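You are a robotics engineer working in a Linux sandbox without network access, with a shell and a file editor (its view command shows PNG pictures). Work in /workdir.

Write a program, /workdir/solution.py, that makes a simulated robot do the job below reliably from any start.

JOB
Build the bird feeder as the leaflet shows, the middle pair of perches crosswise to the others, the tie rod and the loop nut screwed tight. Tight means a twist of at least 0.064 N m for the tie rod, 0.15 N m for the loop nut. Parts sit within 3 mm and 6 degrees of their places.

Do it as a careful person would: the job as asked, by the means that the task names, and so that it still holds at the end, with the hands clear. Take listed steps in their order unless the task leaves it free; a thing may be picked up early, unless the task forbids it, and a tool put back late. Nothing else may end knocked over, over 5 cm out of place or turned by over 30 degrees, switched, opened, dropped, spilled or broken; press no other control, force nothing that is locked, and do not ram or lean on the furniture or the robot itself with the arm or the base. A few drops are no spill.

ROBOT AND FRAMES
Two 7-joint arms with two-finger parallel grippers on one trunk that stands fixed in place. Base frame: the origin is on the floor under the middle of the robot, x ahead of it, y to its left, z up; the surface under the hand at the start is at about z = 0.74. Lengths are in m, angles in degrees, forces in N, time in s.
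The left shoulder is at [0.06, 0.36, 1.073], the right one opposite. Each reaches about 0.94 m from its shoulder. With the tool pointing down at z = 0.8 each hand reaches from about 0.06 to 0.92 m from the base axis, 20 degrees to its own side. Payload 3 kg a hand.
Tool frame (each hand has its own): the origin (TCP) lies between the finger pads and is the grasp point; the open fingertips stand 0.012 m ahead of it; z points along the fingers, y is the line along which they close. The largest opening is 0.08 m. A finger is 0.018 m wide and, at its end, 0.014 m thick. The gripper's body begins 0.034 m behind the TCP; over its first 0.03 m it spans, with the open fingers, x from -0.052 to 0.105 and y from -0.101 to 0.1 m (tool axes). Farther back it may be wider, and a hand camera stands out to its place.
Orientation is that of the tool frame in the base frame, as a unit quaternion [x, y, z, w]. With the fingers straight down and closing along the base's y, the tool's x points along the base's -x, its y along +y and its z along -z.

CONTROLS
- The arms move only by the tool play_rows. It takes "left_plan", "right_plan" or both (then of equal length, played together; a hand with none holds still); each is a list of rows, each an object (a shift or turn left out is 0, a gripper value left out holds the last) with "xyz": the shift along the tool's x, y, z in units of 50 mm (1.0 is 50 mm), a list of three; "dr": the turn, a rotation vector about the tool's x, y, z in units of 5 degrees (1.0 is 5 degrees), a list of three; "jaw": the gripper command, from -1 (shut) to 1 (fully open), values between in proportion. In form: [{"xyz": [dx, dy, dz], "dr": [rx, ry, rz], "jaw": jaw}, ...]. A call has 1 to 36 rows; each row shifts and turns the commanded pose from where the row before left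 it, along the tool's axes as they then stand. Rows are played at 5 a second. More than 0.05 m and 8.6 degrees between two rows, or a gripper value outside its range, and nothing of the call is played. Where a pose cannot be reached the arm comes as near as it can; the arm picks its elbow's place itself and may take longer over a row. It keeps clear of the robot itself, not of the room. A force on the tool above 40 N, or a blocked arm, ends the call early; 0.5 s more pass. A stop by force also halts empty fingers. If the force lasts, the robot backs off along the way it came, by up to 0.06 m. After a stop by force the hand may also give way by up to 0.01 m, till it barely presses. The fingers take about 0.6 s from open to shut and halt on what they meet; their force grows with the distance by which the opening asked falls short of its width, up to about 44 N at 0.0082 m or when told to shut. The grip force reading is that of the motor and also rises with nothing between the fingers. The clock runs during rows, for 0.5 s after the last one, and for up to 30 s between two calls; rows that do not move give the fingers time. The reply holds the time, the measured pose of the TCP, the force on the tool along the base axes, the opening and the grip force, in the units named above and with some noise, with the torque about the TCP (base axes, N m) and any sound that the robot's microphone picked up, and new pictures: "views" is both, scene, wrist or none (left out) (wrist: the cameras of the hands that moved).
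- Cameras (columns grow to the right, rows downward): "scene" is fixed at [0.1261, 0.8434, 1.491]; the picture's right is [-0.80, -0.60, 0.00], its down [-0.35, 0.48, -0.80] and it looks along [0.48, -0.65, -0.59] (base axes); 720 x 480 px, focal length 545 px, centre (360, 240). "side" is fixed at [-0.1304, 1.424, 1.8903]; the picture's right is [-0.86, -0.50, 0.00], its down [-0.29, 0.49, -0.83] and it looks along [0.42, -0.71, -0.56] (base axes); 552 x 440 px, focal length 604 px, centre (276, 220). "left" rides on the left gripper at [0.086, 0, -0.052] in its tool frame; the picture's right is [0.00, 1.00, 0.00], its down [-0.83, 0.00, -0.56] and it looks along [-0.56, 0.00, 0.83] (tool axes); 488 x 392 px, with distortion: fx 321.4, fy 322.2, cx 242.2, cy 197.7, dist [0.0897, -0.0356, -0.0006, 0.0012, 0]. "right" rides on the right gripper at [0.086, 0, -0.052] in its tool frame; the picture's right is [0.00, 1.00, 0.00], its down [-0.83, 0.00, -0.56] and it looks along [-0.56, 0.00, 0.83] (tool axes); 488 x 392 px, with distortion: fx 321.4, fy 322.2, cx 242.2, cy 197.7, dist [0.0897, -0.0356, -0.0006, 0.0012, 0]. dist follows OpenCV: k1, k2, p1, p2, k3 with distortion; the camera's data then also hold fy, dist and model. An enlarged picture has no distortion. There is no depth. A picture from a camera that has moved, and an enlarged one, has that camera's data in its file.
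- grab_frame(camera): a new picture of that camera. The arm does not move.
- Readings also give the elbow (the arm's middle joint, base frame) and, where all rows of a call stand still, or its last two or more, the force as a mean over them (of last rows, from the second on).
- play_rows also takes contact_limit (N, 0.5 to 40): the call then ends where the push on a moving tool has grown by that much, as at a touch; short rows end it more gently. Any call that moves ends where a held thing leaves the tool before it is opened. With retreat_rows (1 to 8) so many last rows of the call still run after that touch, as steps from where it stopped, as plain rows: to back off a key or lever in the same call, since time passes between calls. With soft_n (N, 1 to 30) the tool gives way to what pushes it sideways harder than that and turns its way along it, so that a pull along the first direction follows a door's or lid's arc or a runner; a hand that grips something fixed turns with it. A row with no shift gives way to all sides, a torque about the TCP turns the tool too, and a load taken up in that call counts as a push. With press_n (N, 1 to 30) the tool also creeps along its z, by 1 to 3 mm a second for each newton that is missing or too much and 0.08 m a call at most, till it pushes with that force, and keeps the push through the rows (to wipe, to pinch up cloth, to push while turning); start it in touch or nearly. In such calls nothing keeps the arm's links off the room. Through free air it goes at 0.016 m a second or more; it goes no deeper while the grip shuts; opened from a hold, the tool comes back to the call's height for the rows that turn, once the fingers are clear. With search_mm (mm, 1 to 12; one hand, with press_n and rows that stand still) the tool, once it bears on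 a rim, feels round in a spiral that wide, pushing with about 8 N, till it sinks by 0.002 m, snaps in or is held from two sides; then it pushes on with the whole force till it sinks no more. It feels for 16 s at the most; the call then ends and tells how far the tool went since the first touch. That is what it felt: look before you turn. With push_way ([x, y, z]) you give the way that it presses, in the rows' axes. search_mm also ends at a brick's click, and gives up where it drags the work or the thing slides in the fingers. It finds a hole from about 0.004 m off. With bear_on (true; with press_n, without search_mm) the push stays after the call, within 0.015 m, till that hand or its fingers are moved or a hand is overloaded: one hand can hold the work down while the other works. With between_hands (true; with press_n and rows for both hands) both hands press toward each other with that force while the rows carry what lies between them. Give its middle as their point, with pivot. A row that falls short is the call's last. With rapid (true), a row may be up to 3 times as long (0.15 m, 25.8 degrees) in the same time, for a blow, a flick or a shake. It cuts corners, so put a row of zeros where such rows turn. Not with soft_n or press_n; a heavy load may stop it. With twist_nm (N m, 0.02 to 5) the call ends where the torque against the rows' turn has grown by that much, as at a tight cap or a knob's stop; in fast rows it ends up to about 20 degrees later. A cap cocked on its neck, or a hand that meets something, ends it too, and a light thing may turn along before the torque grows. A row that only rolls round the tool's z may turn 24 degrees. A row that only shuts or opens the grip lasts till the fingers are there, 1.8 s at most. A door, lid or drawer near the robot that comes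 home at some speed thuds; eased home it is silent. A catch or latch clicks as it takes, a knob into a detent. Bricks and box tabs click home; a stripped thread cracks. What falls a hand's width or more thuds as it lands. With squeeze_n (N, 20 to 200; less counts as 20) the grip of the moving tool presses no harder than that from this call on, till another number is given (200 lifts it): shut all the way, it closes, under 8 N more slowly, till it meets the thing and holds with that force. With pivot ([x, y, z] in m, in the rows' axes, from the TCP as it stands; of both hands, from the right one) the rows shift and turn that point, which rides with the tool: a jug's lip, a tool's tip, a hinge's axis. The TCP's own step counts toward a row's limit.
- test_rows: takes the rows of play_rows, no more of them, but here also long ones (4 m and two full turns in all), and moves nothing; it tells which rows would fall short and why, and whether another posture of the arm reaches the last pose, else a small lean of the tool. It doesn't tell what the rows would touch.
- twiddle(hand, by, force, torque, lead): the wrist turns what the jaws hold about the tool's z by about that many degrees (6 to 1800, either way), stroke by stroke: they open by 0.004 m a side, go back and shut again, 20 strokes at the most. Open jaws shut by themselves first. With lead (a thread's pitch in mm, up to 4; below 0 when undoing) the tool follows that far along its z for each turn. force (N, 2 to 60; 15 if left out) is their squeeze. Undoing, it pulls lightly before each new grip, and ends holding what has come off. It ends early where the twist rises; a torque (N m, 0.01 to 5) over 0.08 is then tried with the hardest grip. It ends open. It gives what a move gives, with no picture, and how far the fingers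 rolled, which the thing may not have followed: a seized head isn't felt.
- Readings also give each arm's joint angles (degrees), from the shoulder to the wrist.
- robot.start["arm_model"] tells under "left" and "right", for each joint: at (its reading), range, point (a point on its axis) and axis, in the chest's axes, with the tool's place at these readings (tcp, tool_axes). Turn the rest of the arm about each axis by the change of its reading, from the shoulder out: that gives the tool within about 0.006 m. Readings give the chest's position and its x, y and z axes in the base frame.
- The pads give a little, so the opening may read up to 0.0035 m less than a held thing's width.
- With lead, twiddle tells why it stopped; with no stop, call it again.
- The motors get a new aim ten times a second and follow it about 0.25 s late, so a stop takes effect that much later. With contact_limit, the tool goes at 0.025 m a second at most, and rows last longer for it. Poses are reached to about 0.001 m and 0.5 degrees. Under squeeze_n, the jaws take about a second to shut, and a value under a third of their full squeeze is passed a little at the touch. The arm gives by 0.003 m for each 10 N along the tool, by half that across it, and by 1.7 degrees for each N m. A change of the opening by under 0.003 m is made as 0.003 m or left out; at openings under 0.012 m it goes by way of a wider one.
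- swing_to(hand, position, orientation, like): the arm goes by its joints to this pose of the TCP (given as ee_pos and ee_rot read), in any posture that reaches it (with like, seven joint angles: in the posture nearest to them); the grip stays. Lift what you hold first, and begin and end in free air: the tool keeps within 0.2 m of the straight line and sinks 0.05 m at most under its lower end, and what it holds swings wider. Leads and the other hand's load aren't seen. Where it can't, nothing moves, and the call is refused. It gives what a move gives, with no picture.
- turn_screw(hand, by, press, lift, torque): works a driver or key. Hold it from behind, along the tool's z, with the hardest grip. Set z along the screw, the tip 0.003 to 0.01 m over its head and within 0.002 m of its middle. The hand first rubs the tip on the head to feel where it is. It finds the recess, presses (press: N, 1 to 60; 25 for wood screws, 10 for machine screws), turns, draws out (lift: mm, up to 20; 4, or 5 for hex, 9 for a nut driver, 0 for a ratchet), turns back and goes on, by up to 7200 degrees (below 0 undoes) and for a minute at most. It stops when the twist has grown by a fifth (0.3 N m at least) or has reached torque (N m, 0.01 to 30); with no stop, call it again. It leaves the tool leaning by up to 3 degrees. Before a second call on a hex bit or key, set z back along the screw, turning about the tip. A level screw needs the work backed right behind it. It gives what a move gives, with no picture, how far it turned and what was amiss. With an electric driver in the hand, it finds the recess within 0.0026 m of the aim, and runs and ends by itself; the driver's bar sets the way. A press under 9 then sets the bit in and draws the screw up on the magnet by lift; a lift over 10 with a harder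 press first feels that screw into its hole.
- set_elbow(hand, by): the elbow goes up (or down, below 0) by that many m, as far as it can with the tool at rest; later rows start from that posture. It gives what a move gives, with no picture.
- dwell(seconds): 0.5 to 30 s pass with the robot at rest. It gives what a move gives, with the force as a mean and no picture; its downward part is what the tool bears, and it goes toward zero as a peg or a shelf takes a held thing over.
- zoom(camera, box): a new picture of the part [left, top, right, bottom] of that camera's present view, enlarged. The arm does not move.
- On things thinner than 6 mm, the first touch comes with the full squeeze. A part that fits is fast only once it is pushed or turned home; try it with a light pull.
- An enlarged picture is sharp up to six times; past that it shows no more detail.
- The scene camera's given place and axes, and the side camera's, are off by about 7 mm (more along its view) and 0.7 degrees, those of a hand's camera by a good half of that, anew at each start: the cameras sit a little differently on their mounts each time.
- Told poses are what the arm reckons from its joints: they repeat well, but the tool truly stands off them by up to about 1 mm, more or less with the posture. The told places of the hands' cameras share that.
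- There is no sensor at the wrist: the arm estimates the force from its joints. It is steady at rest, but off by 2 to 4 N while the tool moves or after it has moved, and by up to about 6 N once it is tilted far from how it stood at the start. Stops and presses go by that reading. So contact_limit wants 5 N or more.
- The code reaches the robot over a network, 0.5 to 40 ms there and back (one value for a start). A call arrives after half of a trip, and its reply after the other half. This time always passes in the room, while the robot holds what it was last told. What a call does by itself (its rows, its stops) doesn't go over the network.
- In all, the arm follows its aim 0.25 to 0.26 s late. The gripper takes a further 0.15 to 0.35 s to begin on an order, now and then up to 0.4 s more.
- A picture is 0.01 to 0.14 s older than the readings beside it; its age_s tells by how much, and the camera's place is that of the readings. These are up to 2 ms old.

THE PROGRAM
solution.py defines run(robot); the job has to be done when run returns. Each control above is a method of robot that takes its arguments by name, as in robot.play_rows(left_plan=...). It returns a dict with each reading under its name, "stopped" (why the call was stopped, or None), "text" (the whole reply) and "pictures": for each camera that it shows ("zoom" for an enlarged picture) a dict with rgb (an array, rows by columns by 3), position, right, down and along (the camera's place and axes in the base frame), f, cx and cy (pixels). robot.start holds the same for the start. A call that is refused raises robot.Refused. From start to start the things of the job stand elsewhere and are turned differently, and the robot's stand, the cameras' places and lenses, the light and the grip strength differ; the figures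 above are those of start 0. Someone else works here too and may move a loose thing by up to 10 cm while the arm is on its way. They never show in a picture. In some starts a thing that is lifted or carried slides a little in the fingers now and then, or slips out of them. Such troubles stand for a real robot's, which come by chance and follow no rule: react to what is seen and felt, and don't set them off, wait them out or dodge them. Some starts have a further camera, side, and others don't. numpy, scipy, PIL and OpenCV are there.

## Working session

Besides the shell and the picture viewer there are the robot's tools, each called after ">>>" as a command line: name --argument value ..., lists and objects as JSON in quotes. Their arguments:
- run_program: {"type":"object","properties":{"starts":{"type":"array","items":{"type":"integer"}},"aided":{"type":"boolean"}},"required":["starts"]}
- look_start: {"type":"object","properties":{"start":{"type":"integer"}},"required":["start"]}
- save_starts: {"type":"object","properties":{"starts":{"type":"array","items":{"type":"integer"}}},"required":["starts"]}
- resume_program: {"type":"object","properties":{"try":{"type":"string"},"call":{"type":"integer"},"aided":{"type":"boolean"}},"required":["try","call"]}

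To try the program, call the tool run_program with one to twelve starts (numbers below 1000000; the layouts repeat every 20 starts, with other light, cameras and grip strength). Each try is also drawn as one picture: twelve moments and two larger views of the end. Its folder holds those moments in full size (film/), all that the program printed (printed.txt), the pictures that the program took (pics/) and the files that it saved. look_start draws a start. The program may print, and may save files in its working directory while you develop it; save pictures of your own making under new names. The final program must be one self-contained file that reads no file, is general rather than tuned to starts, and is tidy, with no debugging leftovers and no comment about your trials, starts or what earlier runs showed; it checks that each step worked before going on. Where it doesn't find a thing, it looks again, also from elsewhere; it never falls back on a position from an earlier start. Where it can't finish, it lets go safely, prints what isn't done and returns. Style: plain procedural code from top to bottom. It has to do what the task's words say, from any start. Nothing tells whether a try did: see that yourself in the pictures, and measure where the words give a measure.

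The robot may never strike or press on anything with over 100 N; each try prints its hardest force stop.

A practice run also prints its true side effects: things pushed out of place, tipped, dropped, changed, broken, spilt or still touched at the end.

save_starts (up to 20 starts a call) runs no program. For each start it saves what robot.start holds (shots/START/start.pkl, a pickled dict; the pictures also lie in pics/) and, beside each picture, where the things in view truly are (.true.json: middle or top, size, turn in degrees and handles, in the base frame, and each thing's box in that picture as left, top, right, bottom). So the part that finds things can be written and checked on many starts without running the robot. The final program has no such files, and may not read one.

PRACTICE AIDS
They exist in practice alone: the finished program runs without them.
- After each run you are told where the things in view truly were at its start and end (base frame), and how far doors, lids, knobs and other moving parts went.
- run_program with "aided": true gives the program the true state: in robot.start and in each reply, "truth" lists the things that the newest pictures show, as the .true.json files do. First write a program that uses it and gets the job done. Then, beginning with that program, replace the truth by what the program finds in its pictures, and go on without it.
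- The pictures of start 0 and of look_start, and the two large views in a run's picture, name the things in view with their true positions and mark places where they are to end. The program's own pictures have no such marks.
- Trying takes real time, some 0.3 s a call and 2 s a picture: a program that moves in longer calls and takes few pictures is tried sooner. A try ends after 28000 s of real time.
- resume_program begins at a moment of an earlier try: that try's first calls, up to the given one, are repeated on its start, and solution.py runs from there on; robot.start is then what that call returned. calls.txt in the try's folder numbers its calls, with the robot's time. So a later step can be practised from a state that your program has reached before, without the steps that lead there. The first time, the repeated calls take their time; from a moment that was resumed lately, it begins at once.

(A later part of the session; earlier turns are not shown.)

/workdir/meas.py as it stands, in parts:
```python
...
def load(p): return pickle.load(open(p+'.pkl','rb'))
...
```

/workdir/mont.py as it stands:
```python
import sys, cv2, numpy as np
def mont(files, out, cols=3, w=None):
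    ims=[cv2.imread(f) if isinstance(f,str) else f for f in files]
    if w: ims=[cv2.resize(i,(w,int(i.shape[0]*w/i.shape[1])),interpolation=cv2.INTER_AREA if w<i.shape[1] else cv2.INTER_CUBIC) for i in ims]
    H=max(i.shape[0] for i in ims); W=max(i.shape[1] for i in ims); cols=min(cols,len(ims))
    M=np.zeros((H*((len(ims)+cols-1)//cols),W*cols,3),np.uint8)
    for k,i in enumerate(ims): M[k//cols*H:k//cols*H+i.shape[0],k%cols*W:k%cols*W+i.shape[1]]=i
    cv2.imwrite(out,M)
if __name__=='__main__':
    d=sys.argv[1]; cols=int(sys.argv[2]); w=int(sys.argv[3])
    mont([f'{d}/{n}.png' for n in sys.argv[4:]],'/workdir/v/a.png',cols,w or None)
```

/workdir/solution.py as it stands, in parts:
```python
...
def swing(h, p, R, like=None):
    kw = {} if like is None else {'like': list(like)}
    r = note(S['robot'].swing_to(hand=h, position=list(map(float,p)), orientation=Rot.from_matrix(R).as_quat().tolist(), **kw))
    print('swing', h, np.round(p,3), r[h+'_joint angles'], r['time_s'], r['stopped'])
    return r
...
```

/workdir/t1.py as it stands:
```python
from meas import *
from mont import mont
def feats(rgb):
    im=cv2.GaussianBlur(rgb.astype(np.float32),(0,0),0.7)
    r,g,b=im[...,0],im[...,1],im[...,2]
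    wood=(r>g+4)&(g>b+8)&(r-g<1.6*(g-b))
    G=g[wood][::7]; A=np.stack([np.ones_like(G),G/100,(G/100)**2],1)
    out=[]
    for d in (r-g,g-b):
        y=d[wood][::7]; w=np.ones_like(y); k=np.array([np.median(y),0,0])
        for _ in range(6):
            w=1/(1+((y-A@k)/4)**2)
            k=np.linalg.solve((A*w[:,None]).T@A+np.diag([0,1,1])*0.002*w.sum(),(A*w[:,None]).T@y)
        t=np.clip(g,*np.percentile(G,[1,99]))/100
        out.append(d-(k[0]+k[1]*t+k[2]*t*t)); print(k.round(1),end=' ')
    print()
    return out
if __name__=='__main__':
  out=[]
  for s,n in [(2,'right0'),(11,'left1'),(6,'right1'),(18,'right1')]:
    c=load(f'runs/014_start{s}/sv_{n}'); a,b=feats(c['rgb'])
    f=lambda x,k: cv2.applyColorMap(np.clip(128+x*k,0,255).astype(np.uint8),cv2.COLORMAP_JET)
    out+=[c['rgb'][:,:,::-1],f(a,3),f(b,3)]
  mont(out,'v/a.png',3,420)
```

View /workdir/v/a.png

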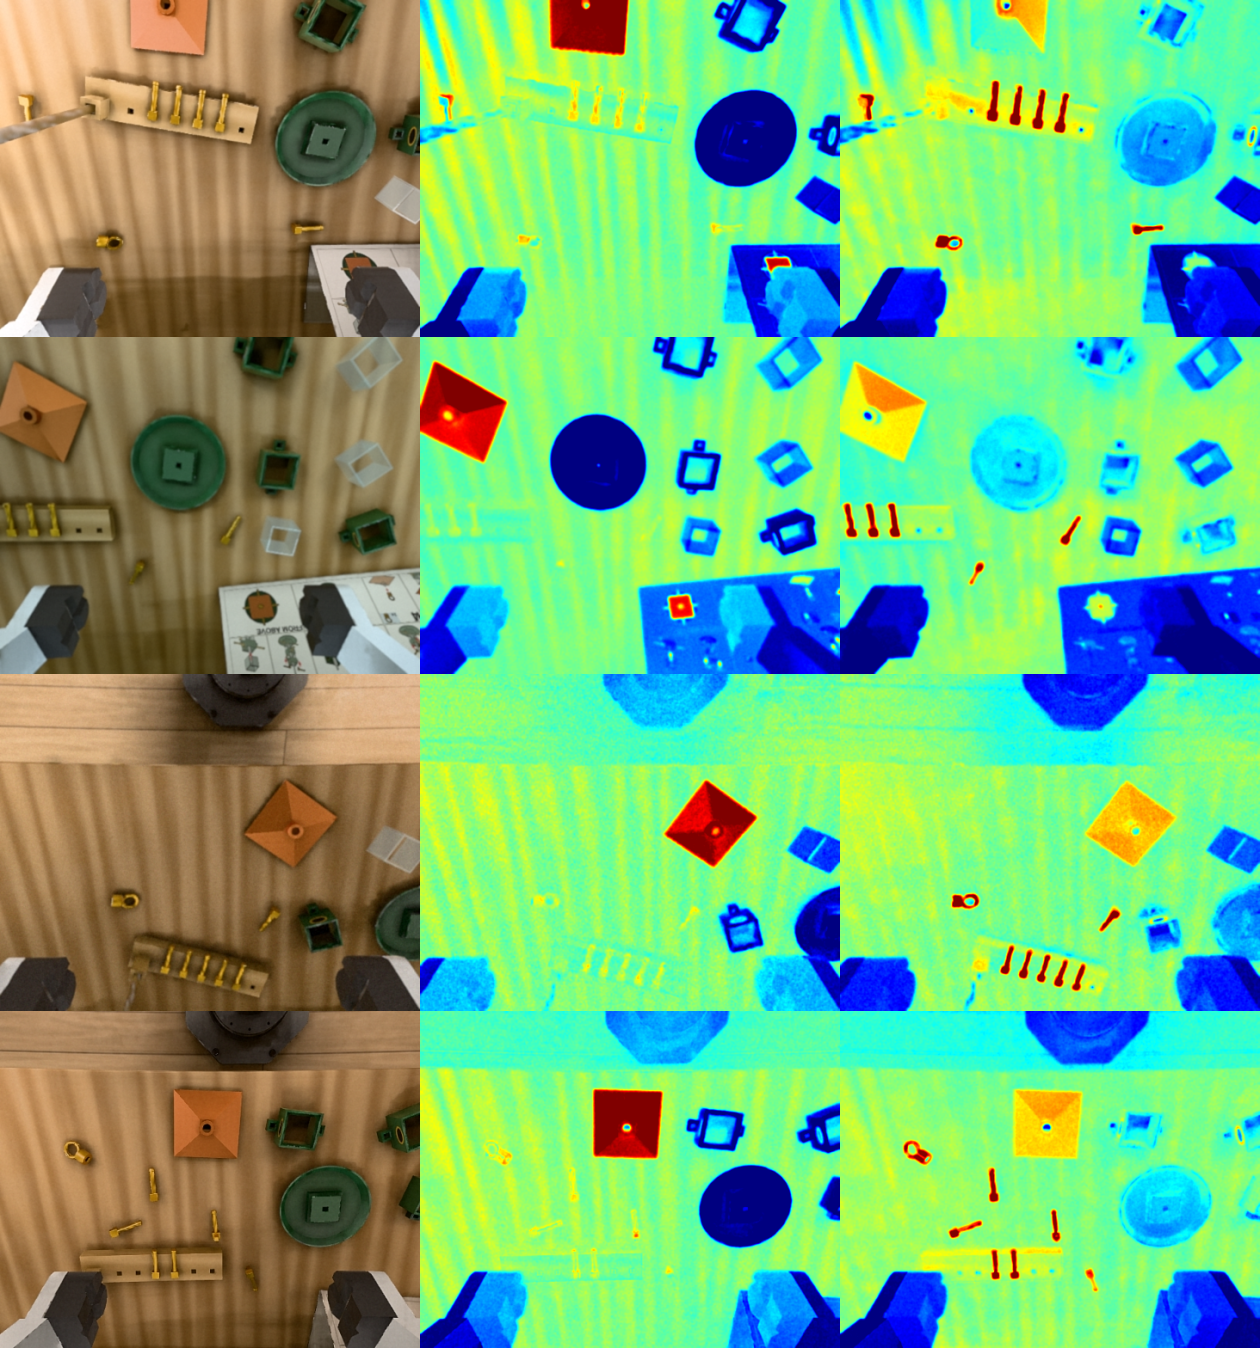

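```bash
cd /workdir; mkdir -p src
cat > src/10_geometry.py <<'EOF'
"""Builds the bird feeder: finds the parts with the hand cameras, plans each grasp, fits and checks each part."""
import heapq

import cv2
import numpy as np
from scipy.spatial.transform import Rotation

MM = 0.001
UP = np.array([0.0, 0.0, 1.0])
HANDS = ("left", "right")
STATE = {}


# ---------------------------------------------------------------- poses (4 x 4 matrices)

def pose(position=(0, 0, 0), rotation=None):
    matrix = np.eye(4)
    matrix[:3, 3] = position
    if rotation is not None:
        matrix[:3, :3] = rotation
    return matrix


def turn(axis, degrees):
    return pose(rotation=Rotation.from_euler(axis, degrees, degrees=True).as_matrix())


def shift(x=0.0, y=0.0, z=0.0):
    return pose((x, y, z))


def inverse(matrix):
    return pose(-matrix[:3, :3].T @ matrix[:3, 3], matrix[:3, :3].T)


def apply(matrix, points):
    return np.asarray(points) @ matrix[:3, :3].T + matrix[:3, 3]


def twist(vector):
    """The pose given by a shift and a rotation vector."""
    return pose(vector[:3], Rotation.from_rotvec(vector[3:]).as_matrix())


def rotation_vector(rotation):
    return Rotation.from_matrix(rotation).as_rotvec()


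def difference(a, b):
    """Distance and angle (degrees) between two poses."""
    return (np.linalg.norm(a[:3, 3] - b[:3, 3]),
            np.degrees(np.linalg.norm(rotation_vector(a[:3, :3].T @ b[:3, :3]))))


def between(a, b, share):
    rotation = a[:3, :3] @ Rotation.from_rotvec(share * rotation_vector(a[:3, :3].T @ b[:3, :3])).as_matrix()
    return pose(a[:3, 3] + share * (b[:3, 3] - a[:3, 3]), rotation)


def heading(matrix):
    return np.degrees(np.arctan2(matrix[1, 0], matrix[0, 0]))


def lean_of(matrix):
    return np.degrees(np.arccos(np.clip(matrix[2, 2], -1, 1)))


def unit(vectors):
    return vectors / np.maximum(np.linalg.norm(vectors, axis=-1, keepdims=True), 1e-12)


def tool(yaw, tilt=0.0):
    """A tool that points down, leaning back by tilt from the way yaw, with its camera on the low side."""
    return turn("z", yaw) @ turn("y", 180 - tilt)


EOF
cat > src/20_shapes.py <<'EOF'
# ---------------------------------------------------------------- shapes (sizes in mm)

def loft(sides, profile, place=None, stretch=1.0):
    """A grid of corners: the profile (half width, height) swept round z, square for 4 sides."""
    angles = (np.arange(sides + 1) + 0.5) * 2 * np.pi / sides
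    scale = np.sqrt(2) if sides == 4 else 1.0
    grid = np.array([[(r * scale * np.cos(a) * stretch, r * scale * np.sin(a), z) for a in angles]
                     for r, z in profile]) * MM
    return grid if place is None else apply(place, grid)


def box(x, y, z):
    half = (y[1] - y[0]) / 2
    return loft(4, [(0, z[0]), (half, z[0]), (half, z[1]), (0, z[1])],
                shift(np.mean(x) * MM, np.mean(y) * MM), (x[1] - x[0]) / 2 / half)


def make_shape(grids):
    """Triangles, edges (with the normals of their two faces) and surface points of some lofts."""
    triangles, ends, normals, cloud = [], [], [], []
    for grid in grids:
        a, b, c, d = grid[:-1, :-1], grid[:-1, 1:], grid[1:, 1:], grid[1:, :-1]
        face = unit(np.cross(c - a, d - b))
        triangles += [np.stack(corners, -2).reshape(-1, 3, 3) for corners in ((a, b, c), (a, c, d))]
        rings = slice(None) if np.allclose(grid[0], grid[-1]) else slice(1, None)
        ends += [np.stack([a, d], -2).reshape(-1, 2, 3), np.stack([a, b], -2)[rings].reshape(-1, 2, 3)]
        normals += [np.stack([face, np.roll(face, 1, 1)], -2).reshape(-1, 2, 3),
                    np.stack([face, np.roll(face, 1, 0)], -2)[rings].reshape(-1, 2, 3)]
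        for p, q, r, s in zip(*(corner.reshape(-1, 3) for corner in (a, b, c, d))):
            u = np.linspace(0, 1, 2 + int(max(np.linalg.norm(q - p), np.linalg.norm(r - s)) / 0.004))[:, None, None]
            v = np.linspace(0, 1, 2 + int(np.linalg.norm(s - p) / 0.004))[None, :, None]
            cloud.append(((p + u * (q - p)) * (1 - v) + (s + u * (r - s)) * v).reshape(-1, 3))
    triangles, ends, normals, cloud = map(np.concatenate, (triangles, ends, normals, cloud))
    area = np.linalg.norm(np.cross(triangles[:, 1] - triangles[:, 0], triangles[:, 2] - triangles[:, 0]), axis=1)
    corners = np.concatenate([grid.reshape(-1, 3) for grid in grids])
    middle = (corners.min(0) + corners.max(0)) / 2
    cloud = cloud[np.unique(np.round(cloud / 0.004), axis=0, return_index=True)[1]]
    return {"triangles": triangles[area > 1e-10], "ends": ends, "normals": normals, "corners": corners,
            "crease": np.sum(normals[:, 0] * normals[:, 1], 1) < 0.85, "cloud": cloud, "middle": middle,
            "radius": np.linalg.norm(corners - middle, axis=1).max()}


EOF
cat > src/50_edges.py <<'EOF'
# ---------------------------------------------------------------- fitting shapes to the edges in a picture

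def project(view, points):
    """Pixels and depths of points of the base frame."""
    local = (np.asarray(points) - view["pose"][:3, 3]) @ view["pose"][:3, :3]
    depth = np.maximum(local[..., 2], 0.005)
    return view["f"] * local[..., :2] / depth[..., None] + view["centre"], depth


def point_at(view, pixel, height):
    """Where the ray through a pixel meets a level plane."""
    ray = view["pose"][:3, :3] @ np.append((np.asarray(pixel) - view["centre"]) / view["f"], 1.0)
    return view["pose"][:3, 3] + ray * (height - view["pose"][2, 3]) / min(ray[2], -0.05)


def inside(view, pixels, margin=0):
    height, width = view["rgb"].shape[:2]
    return np.all((pixels >= margin) & (pixels <= np.array([width, height]) - 1 - margin), axis=-1)


def hidden(view, points, triangles):
    """Which points lie behind one of the triangles."""
    pixels, depth = project(view, points)
    corner, corner_depth = project(view, triangles)
    side, other = corner[:, 1] - corner[:, 0], corner[:, 2] - corner[:, 0]
    area = side[:, 0] * other[:, 1] - side[:, 1] * other[:, 0]
    keep = ((area < -1e-6) & np.all(corner.max(1) >= pixels.min(0), 1) & np.all(corner.min(1) <= pixels.max(0), 1)
            & (corner_depth.min(1) > 0.005))
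    corner, near, side, other, area = corner[keep], 1 / corner_depth[keep], side[keep], other[keep], area[keep]
    x, y = pixels[:, :1] - corner[:, 0, 0], pixels[:, 1:] - corner[:, 0, 1]
    u, v = (x * other[:, 1] - y * other[:, 0]) / area, (y * side[:, 0] - x * side[:, 1]) / area
    nearness = near[:, 0] + u * (near[:, 1] - near[:, 0]) + v * (near[:, 2] - near[:, 0])
    return np.any((u >= 0) & (v >= 0) & (u + v <= 1) & (nearness * (depth[:, None] - 0.0008) > 1), axis=1)


def edge_samples(view, shape, place, screens=None, count=350):
    """Points along the edges of a shape that the view shows, and the edges' directions, in the shape's frame."""
    eye = apply(inverse(place), view["pose"][:3, 3])
    facing = np.sum(shape["normals"] * unit(eye - shape["ends"].mean(1))[:, None], 2)
    outline = facing[:, 0] * facing[:, 1] < 0
    ends = shape["ends"][outline | (shape["crease"] & (facing.min(1) > 0.1))]
    length = np.cumsum(np.linalg.norm(ends[:, 1] - ends[:, 0], axis=1))
    along = (np.arange(2 * count) + 0.5) / (2 * count) * length[-1]
    index = np.searchsorted(length, along)
    direction = unit(ends[index, 1] - ends[index, 0])
    points = ends[index, 1] - direction * (length[index] - along)[:, None]
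    keep = inside(view, project(view, apply(place, points))[0], 3)
    if keep.any():
        triangles = apply(place, shape["triangles"])
        if screens is not None:
            triangles = np.concatenate([triangles, screens])
        keep[keep] = ~hidden(view, apply(place, points[keep]), triangles)
    return points[keep], direction[keep]


def edge_normals(view, place, points, directions):
    pixels = project(view, apply(place, points))[0]
    along = unit(project(view, apply(place, points + directions * 1e-4))[0] - pixels)
    return pixels, along[:, ::-1] * [1, -1]


def edge_strength(view, pixels, normals):
    """How clearly (0 to 1) the picture has an edge with these normals at these pixels."""
    if "slopes" not in view:
        image = cv2.GaussianBlur(np.sqrt(view["rgb"].astype(np.float32) + 10) * 22, (0, 0), 1.0)
        slopes = [cv2.Sobel(image, cv2.CV_32F, *order, ksize=3) / 8 for order in ((1, 0), (0, 1))]
        view["slopes"] = slopes
        view["grain"] = max(0.25, float(np.median(np.linalg.norm(slopes[0], axis=2))))
    x, y = pixels[..., 0].astype(np.float32), pixels[..., 1].astype(np.float32)
    dx, dy = (cv2.remap(slope, x, y, cv2.INTER_LINEAR) for slope in view["slopes"])
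    nx, ny = normals[:, 0, None, None], normals[:, 1, None, None]
    across = np.linalg.norm(dx * nx + dy * ny, axis=-1) - 0.7 * np.linalg.norm(dx * ny - dy * nx, axis=-1)
    across = np.maximum(across - view["grain"], 0)
    return across / (across + 3 * view["grain"] + 1.5)


def match_edges(view, pixels, normals, reach):
    """For each point the offset along its normal to the likeliest edge within reach, and that edge's strength."""
    steps = np.arange(-int(2 * reach) - 4, int(2 * reach) + 5) * 0.5
    strength = edge_strength(view, pixels[:, None] + normals[:, None] * steps[:, None], normals)
    before, here, after = strength[:, :-2], strength[:, 1:-1], strength[:, 2:]
    merit = here * ((here > before) & (here >= after)) * np.exp(-(steps[1:-1] / reach) ** 2)
    best = (np.arange(len(pixels)), merit.argmax(1))
    fine = 0.25 * (after[best] - before[best]) / np.maximum(2 * here[best] - before[best] - after[best], 1e-6)
    return steps[1:-1][best[1]] + np.clip(fine, -0.25, 0.25), here[best] * (merit[best] > 0)


def best_slide(view, pixels, normals, reach):
    """The shift in the picture, within reach, that lays the points best on edges."""
    pitch = max(1.5, reach / 14)
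    steps = np.arange(-round(reach / pitch), round(reach / pitch) + 1) * pitch
    slides = np.stack(np.meshgrid(steps, steps), -1).reshape(-1, 2)
    every = slice(None, None, 1 + len(pixels) // 160)
    score = edge_strength(view, pixels[every, None] + slides, normals[every]).mean(0)
    return slides[np.argmax(score * (1 - 0.15 * np.sum(slides ** 2, 1) / reach ** 2))]


def edge_equations(view, place, points, directions, reach, slide=None):
    """Weighted equations for a shift and a turn (base axes, about the place's origin) that lay edges on edges."""
    pixels, normals = edge_normals(view, place, points, directions)
    if slide is None:
        offset, strength = match_edges(view, pixels, normals, reach)
        weight = strength / (1 + (offset / (0.4 * reach)) ** 2)
    else:
        offset, weight = normals @ slide, np.ones(len(points))
    world = apply(place, points)
    local = (world - view["pose"][:3, 3]) @ view["pose"][:3, :3]
    slope = np.column_stack([normals, -np.sum(normals * local[:, :2], 1) / local[:, 2]]) * view["f"] / local[:, 2:]
    slope = slope @ view["pose"][:3, :3].T
    scale = np.sqrt(weight * 40 / max(len(points), 150)) / max(0.3 * reach, 0.5)
    return np.hstack([slope, np.cross(world - place[:3, 3], slope)]) * scale[:, None], offset * scale


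def fit_edges(views, shape, guess, spread, search, axes=None, screens=None):
    """The pose near the guess whose edges the views show, and the share of the edges that were found.

    spread: how far the guess may be off along (m) and about (degrees) the base's axes, or the given ones.
    search: how far (m) from the guess the edges are looked for.
    """
    basis = np.kron(np.eye(2), np.eye(3) if axes is None else axes) * np.r_[spread[:3], np.radians(spread[3:])]
    amounts, place, found = np.zeros(6), guess, 0.0
    for stage in (None, 5.0, 3.5, 2.5, 1.8):
        samples = [(view, *edge_samples(view, shape, place, screens)) for view in views]
        samples = [sample for sample in samples if len(sample[1]) >= 12]
        if not samples:
            return guess, 0.0
        for _ in range(3 if stage else 1):
            equations = []
            for view, points, directions in samples:
                slide = None
                if stage is None:
                    reach = search * view["f"] / project(view, apply(place, points))[1].mean()
                    slide = best_slide(view, *edge_normals(view, place, points, directions), max(reach, 2.0))
                equations.append(edge_equations(view, place, points, directions, stage or 4.0, slide))
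            matrix, offsets = np.vstack([e[0] for e in equations]) @ basis, np.concatenate([e[1] for e in equations])
            amounts = amounts + np.linalg.solve(matrix.T @ matrix + np.eye(6), matrix.T @ offsets - amounts)
            change = basis @ amounts
            place = pose(guess[:3, 3] + change[:3], twist(change)[:3, :3] @ guess[:3, :3])
    matches = [match_edges(view, *edge_normals(view, place, points, directions), 1.5)
               for view, points, directions in samples]
    found = np.mean(np.concatenate([(np.abs(offset) < 1.2) & (strength > 0.2) for offset, strength in matches]))
    return place, float(found)


EOF
cat > dev.py <<'EOF'
import pickle, glob, sys, os, time, json
for f in sorted(glob.glob('/workdir/src/*.py')): exec(compile(open(f).read(),f,'exec'))
from mont import mont
np.set_printoptions(precision=4,suppress=True,linewidth=160)
def loadraw(p): return pickle.load(open(p+'.pkl','rb'))
def rawview(p):
    c=loadraw(p); A=np.array([c['right'],c['down'],c['along']]).T; U,_,V=np.linalg.svd(A)
    return dict(rgb=c['rgb'],f=c['f'],centre=np.array([c['cx'],c['cy']])-0.5,pose=pose(c['position'],U@V),raw=c)
def draw(view,items,scale=2,screens=None):
    im=cv2.resize(view['rgb'][:,:,::-1].copy(),None,fx=scale,fy=scale,interpolation=cv2.INTER_CUBIC)
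    for shape,place in items:
        pts,_=edge_samples(view,shape,place,screens,count=400)
        for u in project(view,apply(place,pts))[0]: cv2.circle(im,tuple(np.round(((u+0.5)*scale-0.5)*16).astype(int).tolist()),14,(255,0,255),-1,cv2.LINE_AA,4)
    return im
EOF
cat > dims.py <<'EOF'
from dev import *
def dish(p): return [loft(48,[(0,0),(p['r0'],0),(p['r1'],p['h']),(p['r2'],p['h']),(p['r3'],p['fl']),(30,p['fl'])]),
   loft(4,[(p['ped'],p['fl']),(p['ped'],15),(p['sp'],15),(p['sp'],20-p['c']),(p['sp']-p['c'],20),(p['ho'],20),(p['hi'],19),(p['hi'],10),(0,10)])]
def ring(o,i,h,c): return [(i,0),(o,0),(o,h),(i+c,h),(i,h-c),(i,0)]
def block(p): return [loft(4,[(p['rb']+p['c'],0),(29,0),(29,38),(p['rb']+p['c'],38),(p['rb'],38-p['c']),(p['rb'],33),(p['i'],33),(p['i'],5),(p['rb'],5),(p['rb'],p['c']),(p['rb']+p['c'],0)])]+[loft(4,ring(p['so'],p['si'],p['sh'],p['sc']),shift(s*p['sx']*MM)) for s in(1,-1)]
def tube(p): return [loft(4,[(p['i'],0),(25-p['c'],0),(25,p['c']),(25,50-p['c']),(25-p['c'],50),(p['i'],50),(p['i'],0)])]
def cone(p): return [loft(32,[(p['i'],0),(p['r'],0),(p['r'],p['h0']),(p['n'],p['h1']),(p['n'],28),(p['i'],28),(p['i'],0)])]
def roof(p): return [loft(4,[(0,p['e0']),(55,p['e0']),(55,p['e1']),(p['t'],p['h1']),(0,p['h1'])]),loft(24,[(p['n'],p['h1']),(p['n'],40),(p['i'],40),(p['i'],p['h1'])])]
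def perch(p): return [loft(4,[(0,-p['pl']),(p['pw'],-p['pl']),(p['pw'],0),(p['hw'],0),(p['hw'],p['hh']),(0,p['hh'])]),loft(16,[(p['br'],p['hw']),(p['br'],p['k0']-0.8),(p['kr'],p['k0']),(p['kr'],p['L']-1.2),(p['kr']-1.2,p['L']),(0,p['L'])],shift(z=p['bz']*MM)@turn('y',90))]
def nut(p):
    a=np.linspace(0,2*np.pi,11)
    return [loft(24,[(0,12),(p['i'],12),(p['i'],0),(p['r'],0),(p['r'],p['h']),(p['t'],p['h1']),(0,p['h1'])]),loft(24,list(zip(p['R']+p['w']*np.cos(a),p['w']*np.sin(a))),shift(z=p['z']*MM)@turn('x',90))]
def at(x,y,z,yaw): return shift(x,y,z)@turn('z',yaw)
R4='runs/004_start0/'
CASES={
'dish':(dish,dict(r0=70,r1=79,h=14,r2=77,r3=69,fl=3,ped=29,sp=25,c=0.8,ho=5.4,hi=4.4),[(R4+n,at(.595,.028,.74,173)) for n in('dish0','dish1','dishc0','dishc1')],['r0','ped','sp']),
'block':(block,dict(rb=25.6,c=0.8,i=22,so=9,si=4.5,sh=16,sc=1,sx=38),[(R4+f'block{k}',at(.48,.233,.74,-104)) for k in range(3)],[]),
'tube':(tube,dict(i=22,c=0.8),[(R4+f'tube{k}',at(.571,.369,.74,-57)) for k in range(2)],[]),
'cone':(cone,dict(i=6.8,r=19.5,h0=3,n=10,h1=17),[(R4+f'cone{k}',at(.492,.382,.74,0)) for k in range(2)],['r']),
'roof':(roof,dict(e0=5,e1=7,t=11,h1=29,n=11,i=6.5),[(R4+f'roof{k}',at(.448,-.159,.74,-12)) for k in range(2)],[]),
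'perch':(perch,dict(pl=11,pw=4,hw=6.5,hh=10,br=4,k0=47,kr=4.8,L=52.5,bz=5),[(R4+f'rack{k}',at(.655,-.1703,.762,179)@turn('y',2)) for k in range(2)]+[('runs/013_start0/pover',at(.558,.0325,.784,174))],['L']),
'nut':(nut,dict(i=4.5,r=11,h=17,t=8,h1=20,R=12.5,w=2.8,z=32),[(f'runs/005_start0/nut{k}',at(.416,-.383,.755,-9)@turn('y',105)@turn('z',90)) for k in range(3)],['r']),
}
if __name__=='__main__':
  ims=[]
  for name in sys.argv[1:]:
    fn,p,vs,fixed=CASES[name]; views=[rawview(v) for v,_ in vs]; sh=make_shape(fn(p))
    pl=[fit_edges([v],sh,g,[.006,.006,.006]+([1,1,2] if name not in('nut','perch') else [3,3,3]),0.008)[0] for v,(_,g) in zip(views,vs)]
    def score(p,pl):
        sh=make_shape(fn(p)); s=0
        for v,g in zip(views,pl):
            pts,d=edge_samples(v,sh,g,count=700); o,st=match_edges(v,*edge_normals(v,g,pts,d),3); s+=np.mean(st*np.exp(-(o/1.2)**2))
        return s
    for step in (1.0,0.6,0.3,0.15):
        for k in p:
            if k in fixed: continue
            c=[p[k]+step*j for j in(0,-1,1,-2,2) if p[k]+step*j>0.05]; p[k]=c[int(np.argmax([score({**p,k:x},pl) for x in c]))]
        sh=make_shape(fn(p)); r=[fit_edges([v],sh,g,[.004,.004,.004,1,1,1],0.0005) for v,g in zip(views,pl)]; pl=[x[0] for x in r]
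    print(name,{k:round(v,1) for k,v in p.items()},[(x[0][:3,3].round(4).tolist(),round(float(lean_of(x[0])),1),round(x[1],2)) for x in r])
    ims+=[draw(v,[(sh,g)]) for v,g in zip(views,pl)]
  mont(ims,'v/a.png',3,560)
EOF
time python3 dims.py dish block tube
```

```text
dish {'r0': 70, 'r1': 77.0, 'h': 15.0, 'r2': 77.0, 'r3': 69.0, 'fl': 1.0, 'ped': 29, 'sp': 25, 'c': 0.8, 'ho': 6.8, 'hi': 4.4} [([0.5947, 0.0324, 0.7411], 0.3, 0.77), ([0.597, 0.032, 0.7416], 0.3, 0.61), ([0.5946, 0.0323, 0.7411], 0.5, 0.92), ([0.5939, 0.0323, 0.7402], 0.2, 0.78)]
block {'rb': 25.5, 'c': 1.0, 'i': 22.0, 'so': 9.0, 'si': 0.7, 'sh': 14.5, 'sc': 0.1, 'sx': 37.4} [([0.4794, 0.2371, 0.7412], 0.4, 0.77), ([0.4794, 0.2368, 0.7404], 0.3, 0.85), ([0.482, 0.2353, 0.7411], 0.3, 0.8)]
tube {'i': 22.0, 'c': 0.8} [([0.5698, 0.3734, 0.7414], 0.4, 0.84), ([0.5686, 0.373, 0.7407], 0.5, 0.83)]
real	0m14.017s
user	0m12.476s
sys	0m1.345s
```

View /workdir/v/a.png

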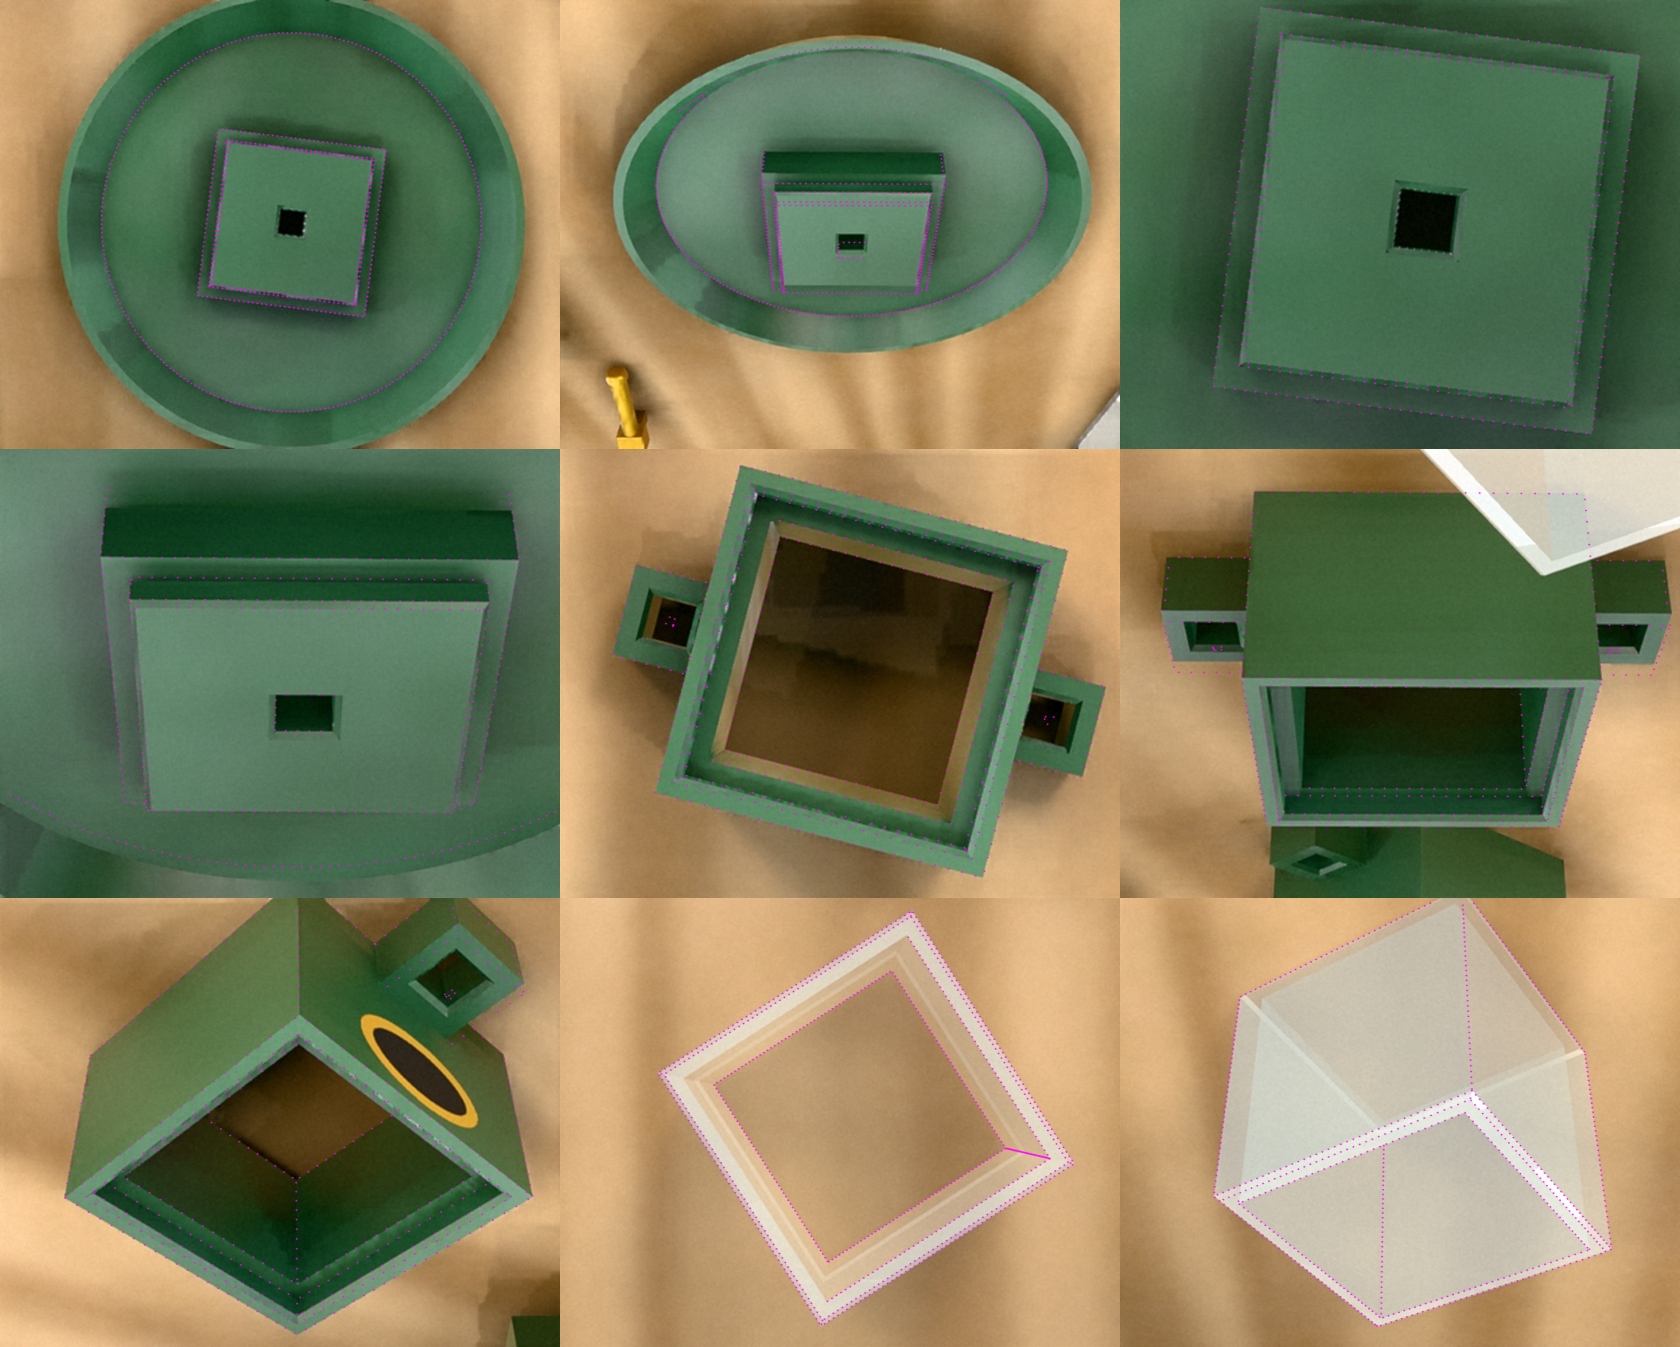

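```bash
cd /workdir && ls -la . src runs
```

```text
.:
total 76
drwxr-xr-x  8 agent agent 4096 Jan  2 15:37 .
drwxr-xr-x 22 root  root  4096 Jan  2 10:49 ..
-rw-r--r--  1 agent agent  898 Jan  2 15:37 dev.py
-rw-r--r--  1 agent agent 3747 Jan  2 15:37 dims.py
-rw-r--r--  1 agent agent  465 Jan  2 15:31 e1.py
-rw-r--r--  1 agent agent 1673 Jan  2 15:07 kin0.py
-rw-r--r--  1 agent agent 3437 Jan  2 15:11 lib0.py
-rw-r--r--  1 agent agent 1310 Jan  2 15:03 meas.py
-rw-r--r--  1 agent agent  720 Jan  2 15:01 mont.py
drwxr-xr-x  2 agent agent 4096 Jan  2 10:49 pics
drwxr-xr-x 23 agent agent 4096 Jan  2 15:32 runs
drwxr-xr-x 22 agent agent 4096 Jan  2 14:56 shots
-rw-r--r--  1 agent agent 5575 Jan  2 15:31 solution.py
drwxr-xr-x  2 agent agent 4096 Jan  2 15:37 src
drwxr-xr-x  3 agent agent 4096 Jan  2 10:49 start0
-rw-r--r--  1 agent agent 1013 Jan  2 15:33 t1.py
drwxr-xr-x  2 agent agent 4096 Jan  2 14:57 v

runs:
total 92
drwxr-xr-x 23 agent agent 4096 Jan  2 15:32 .
drwxr-xr-x  8 agent agent 4096 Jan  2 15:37 ..
drwxr-xr-x  4 agent agent 4096 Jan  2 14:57 002_start0
drwxr-xr-x  4 agent agent 4096 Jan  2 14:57 003_start0
drwxr-xr-x  4 agent agent 4096 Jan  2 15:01 004_start0
drwxr-xr-x  4 agent agent 4096 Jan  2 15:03 005_start0
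drwxr-xr-x  4 agent agent 4096 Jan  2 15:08 006_start0
drwxr-xr-x  4 agent agent 4096 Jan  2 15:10 007_start0
drwxr-xr-x  4 agent agent 4096 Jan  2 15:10 008_start0
drwxr-xr-x  4 agent agent 4096 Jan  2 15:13 009_start0
drwxr-xr-x  4 agent agent 4096 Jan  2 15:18 010_start0
drwxr-xr-x  4 agent agent 4096 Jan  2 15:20 011_start0
drwxr-xr-x  4 agent agent 4096 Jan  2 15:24 012_start0
drwxr-xr-x  4 agent agent 4096 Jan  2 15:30 013_start0
drwxr-xr-x  4 agent agent 4096 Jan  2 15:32 014_start10
drwxr-xr-x  4 agent agent 4096 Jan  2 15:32 014_start11
drwxr-xr-x  4 agent agent 4096 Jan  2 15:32 014_start15
drwxr-xr-x  4 agent agent 4096 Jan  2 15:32 014_start18
drwxr-xr-x  4 agent agent 4096 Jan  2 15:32 014_start19
drwxr-xr-x  4 agent agent 4096 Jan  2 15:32 014_start2
drwxr-xr-x  4 agent agent 4096 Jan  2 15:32 014_start6
drwxr-xr-x  4 agent agent 4096 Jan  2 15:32 014_start8
drwxr-xr-x  4 agent agent 4096 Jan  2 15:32 014_start9

src:
total 28
drwxr-xr-x 2 agent agent 4096 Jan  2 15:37 .
drwxr-xr-x 8 agent agent 4096 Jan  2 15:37 ..
-rw-r--r-- 1 agent agent 2041 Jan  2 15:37 10_geometry.py
-rw-r--r-- 1 agent agent 2610 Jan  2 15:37 20_shapes.py
-rw-r--r-- 1 agent agent 8239 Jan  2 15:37 50_edges.py
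```

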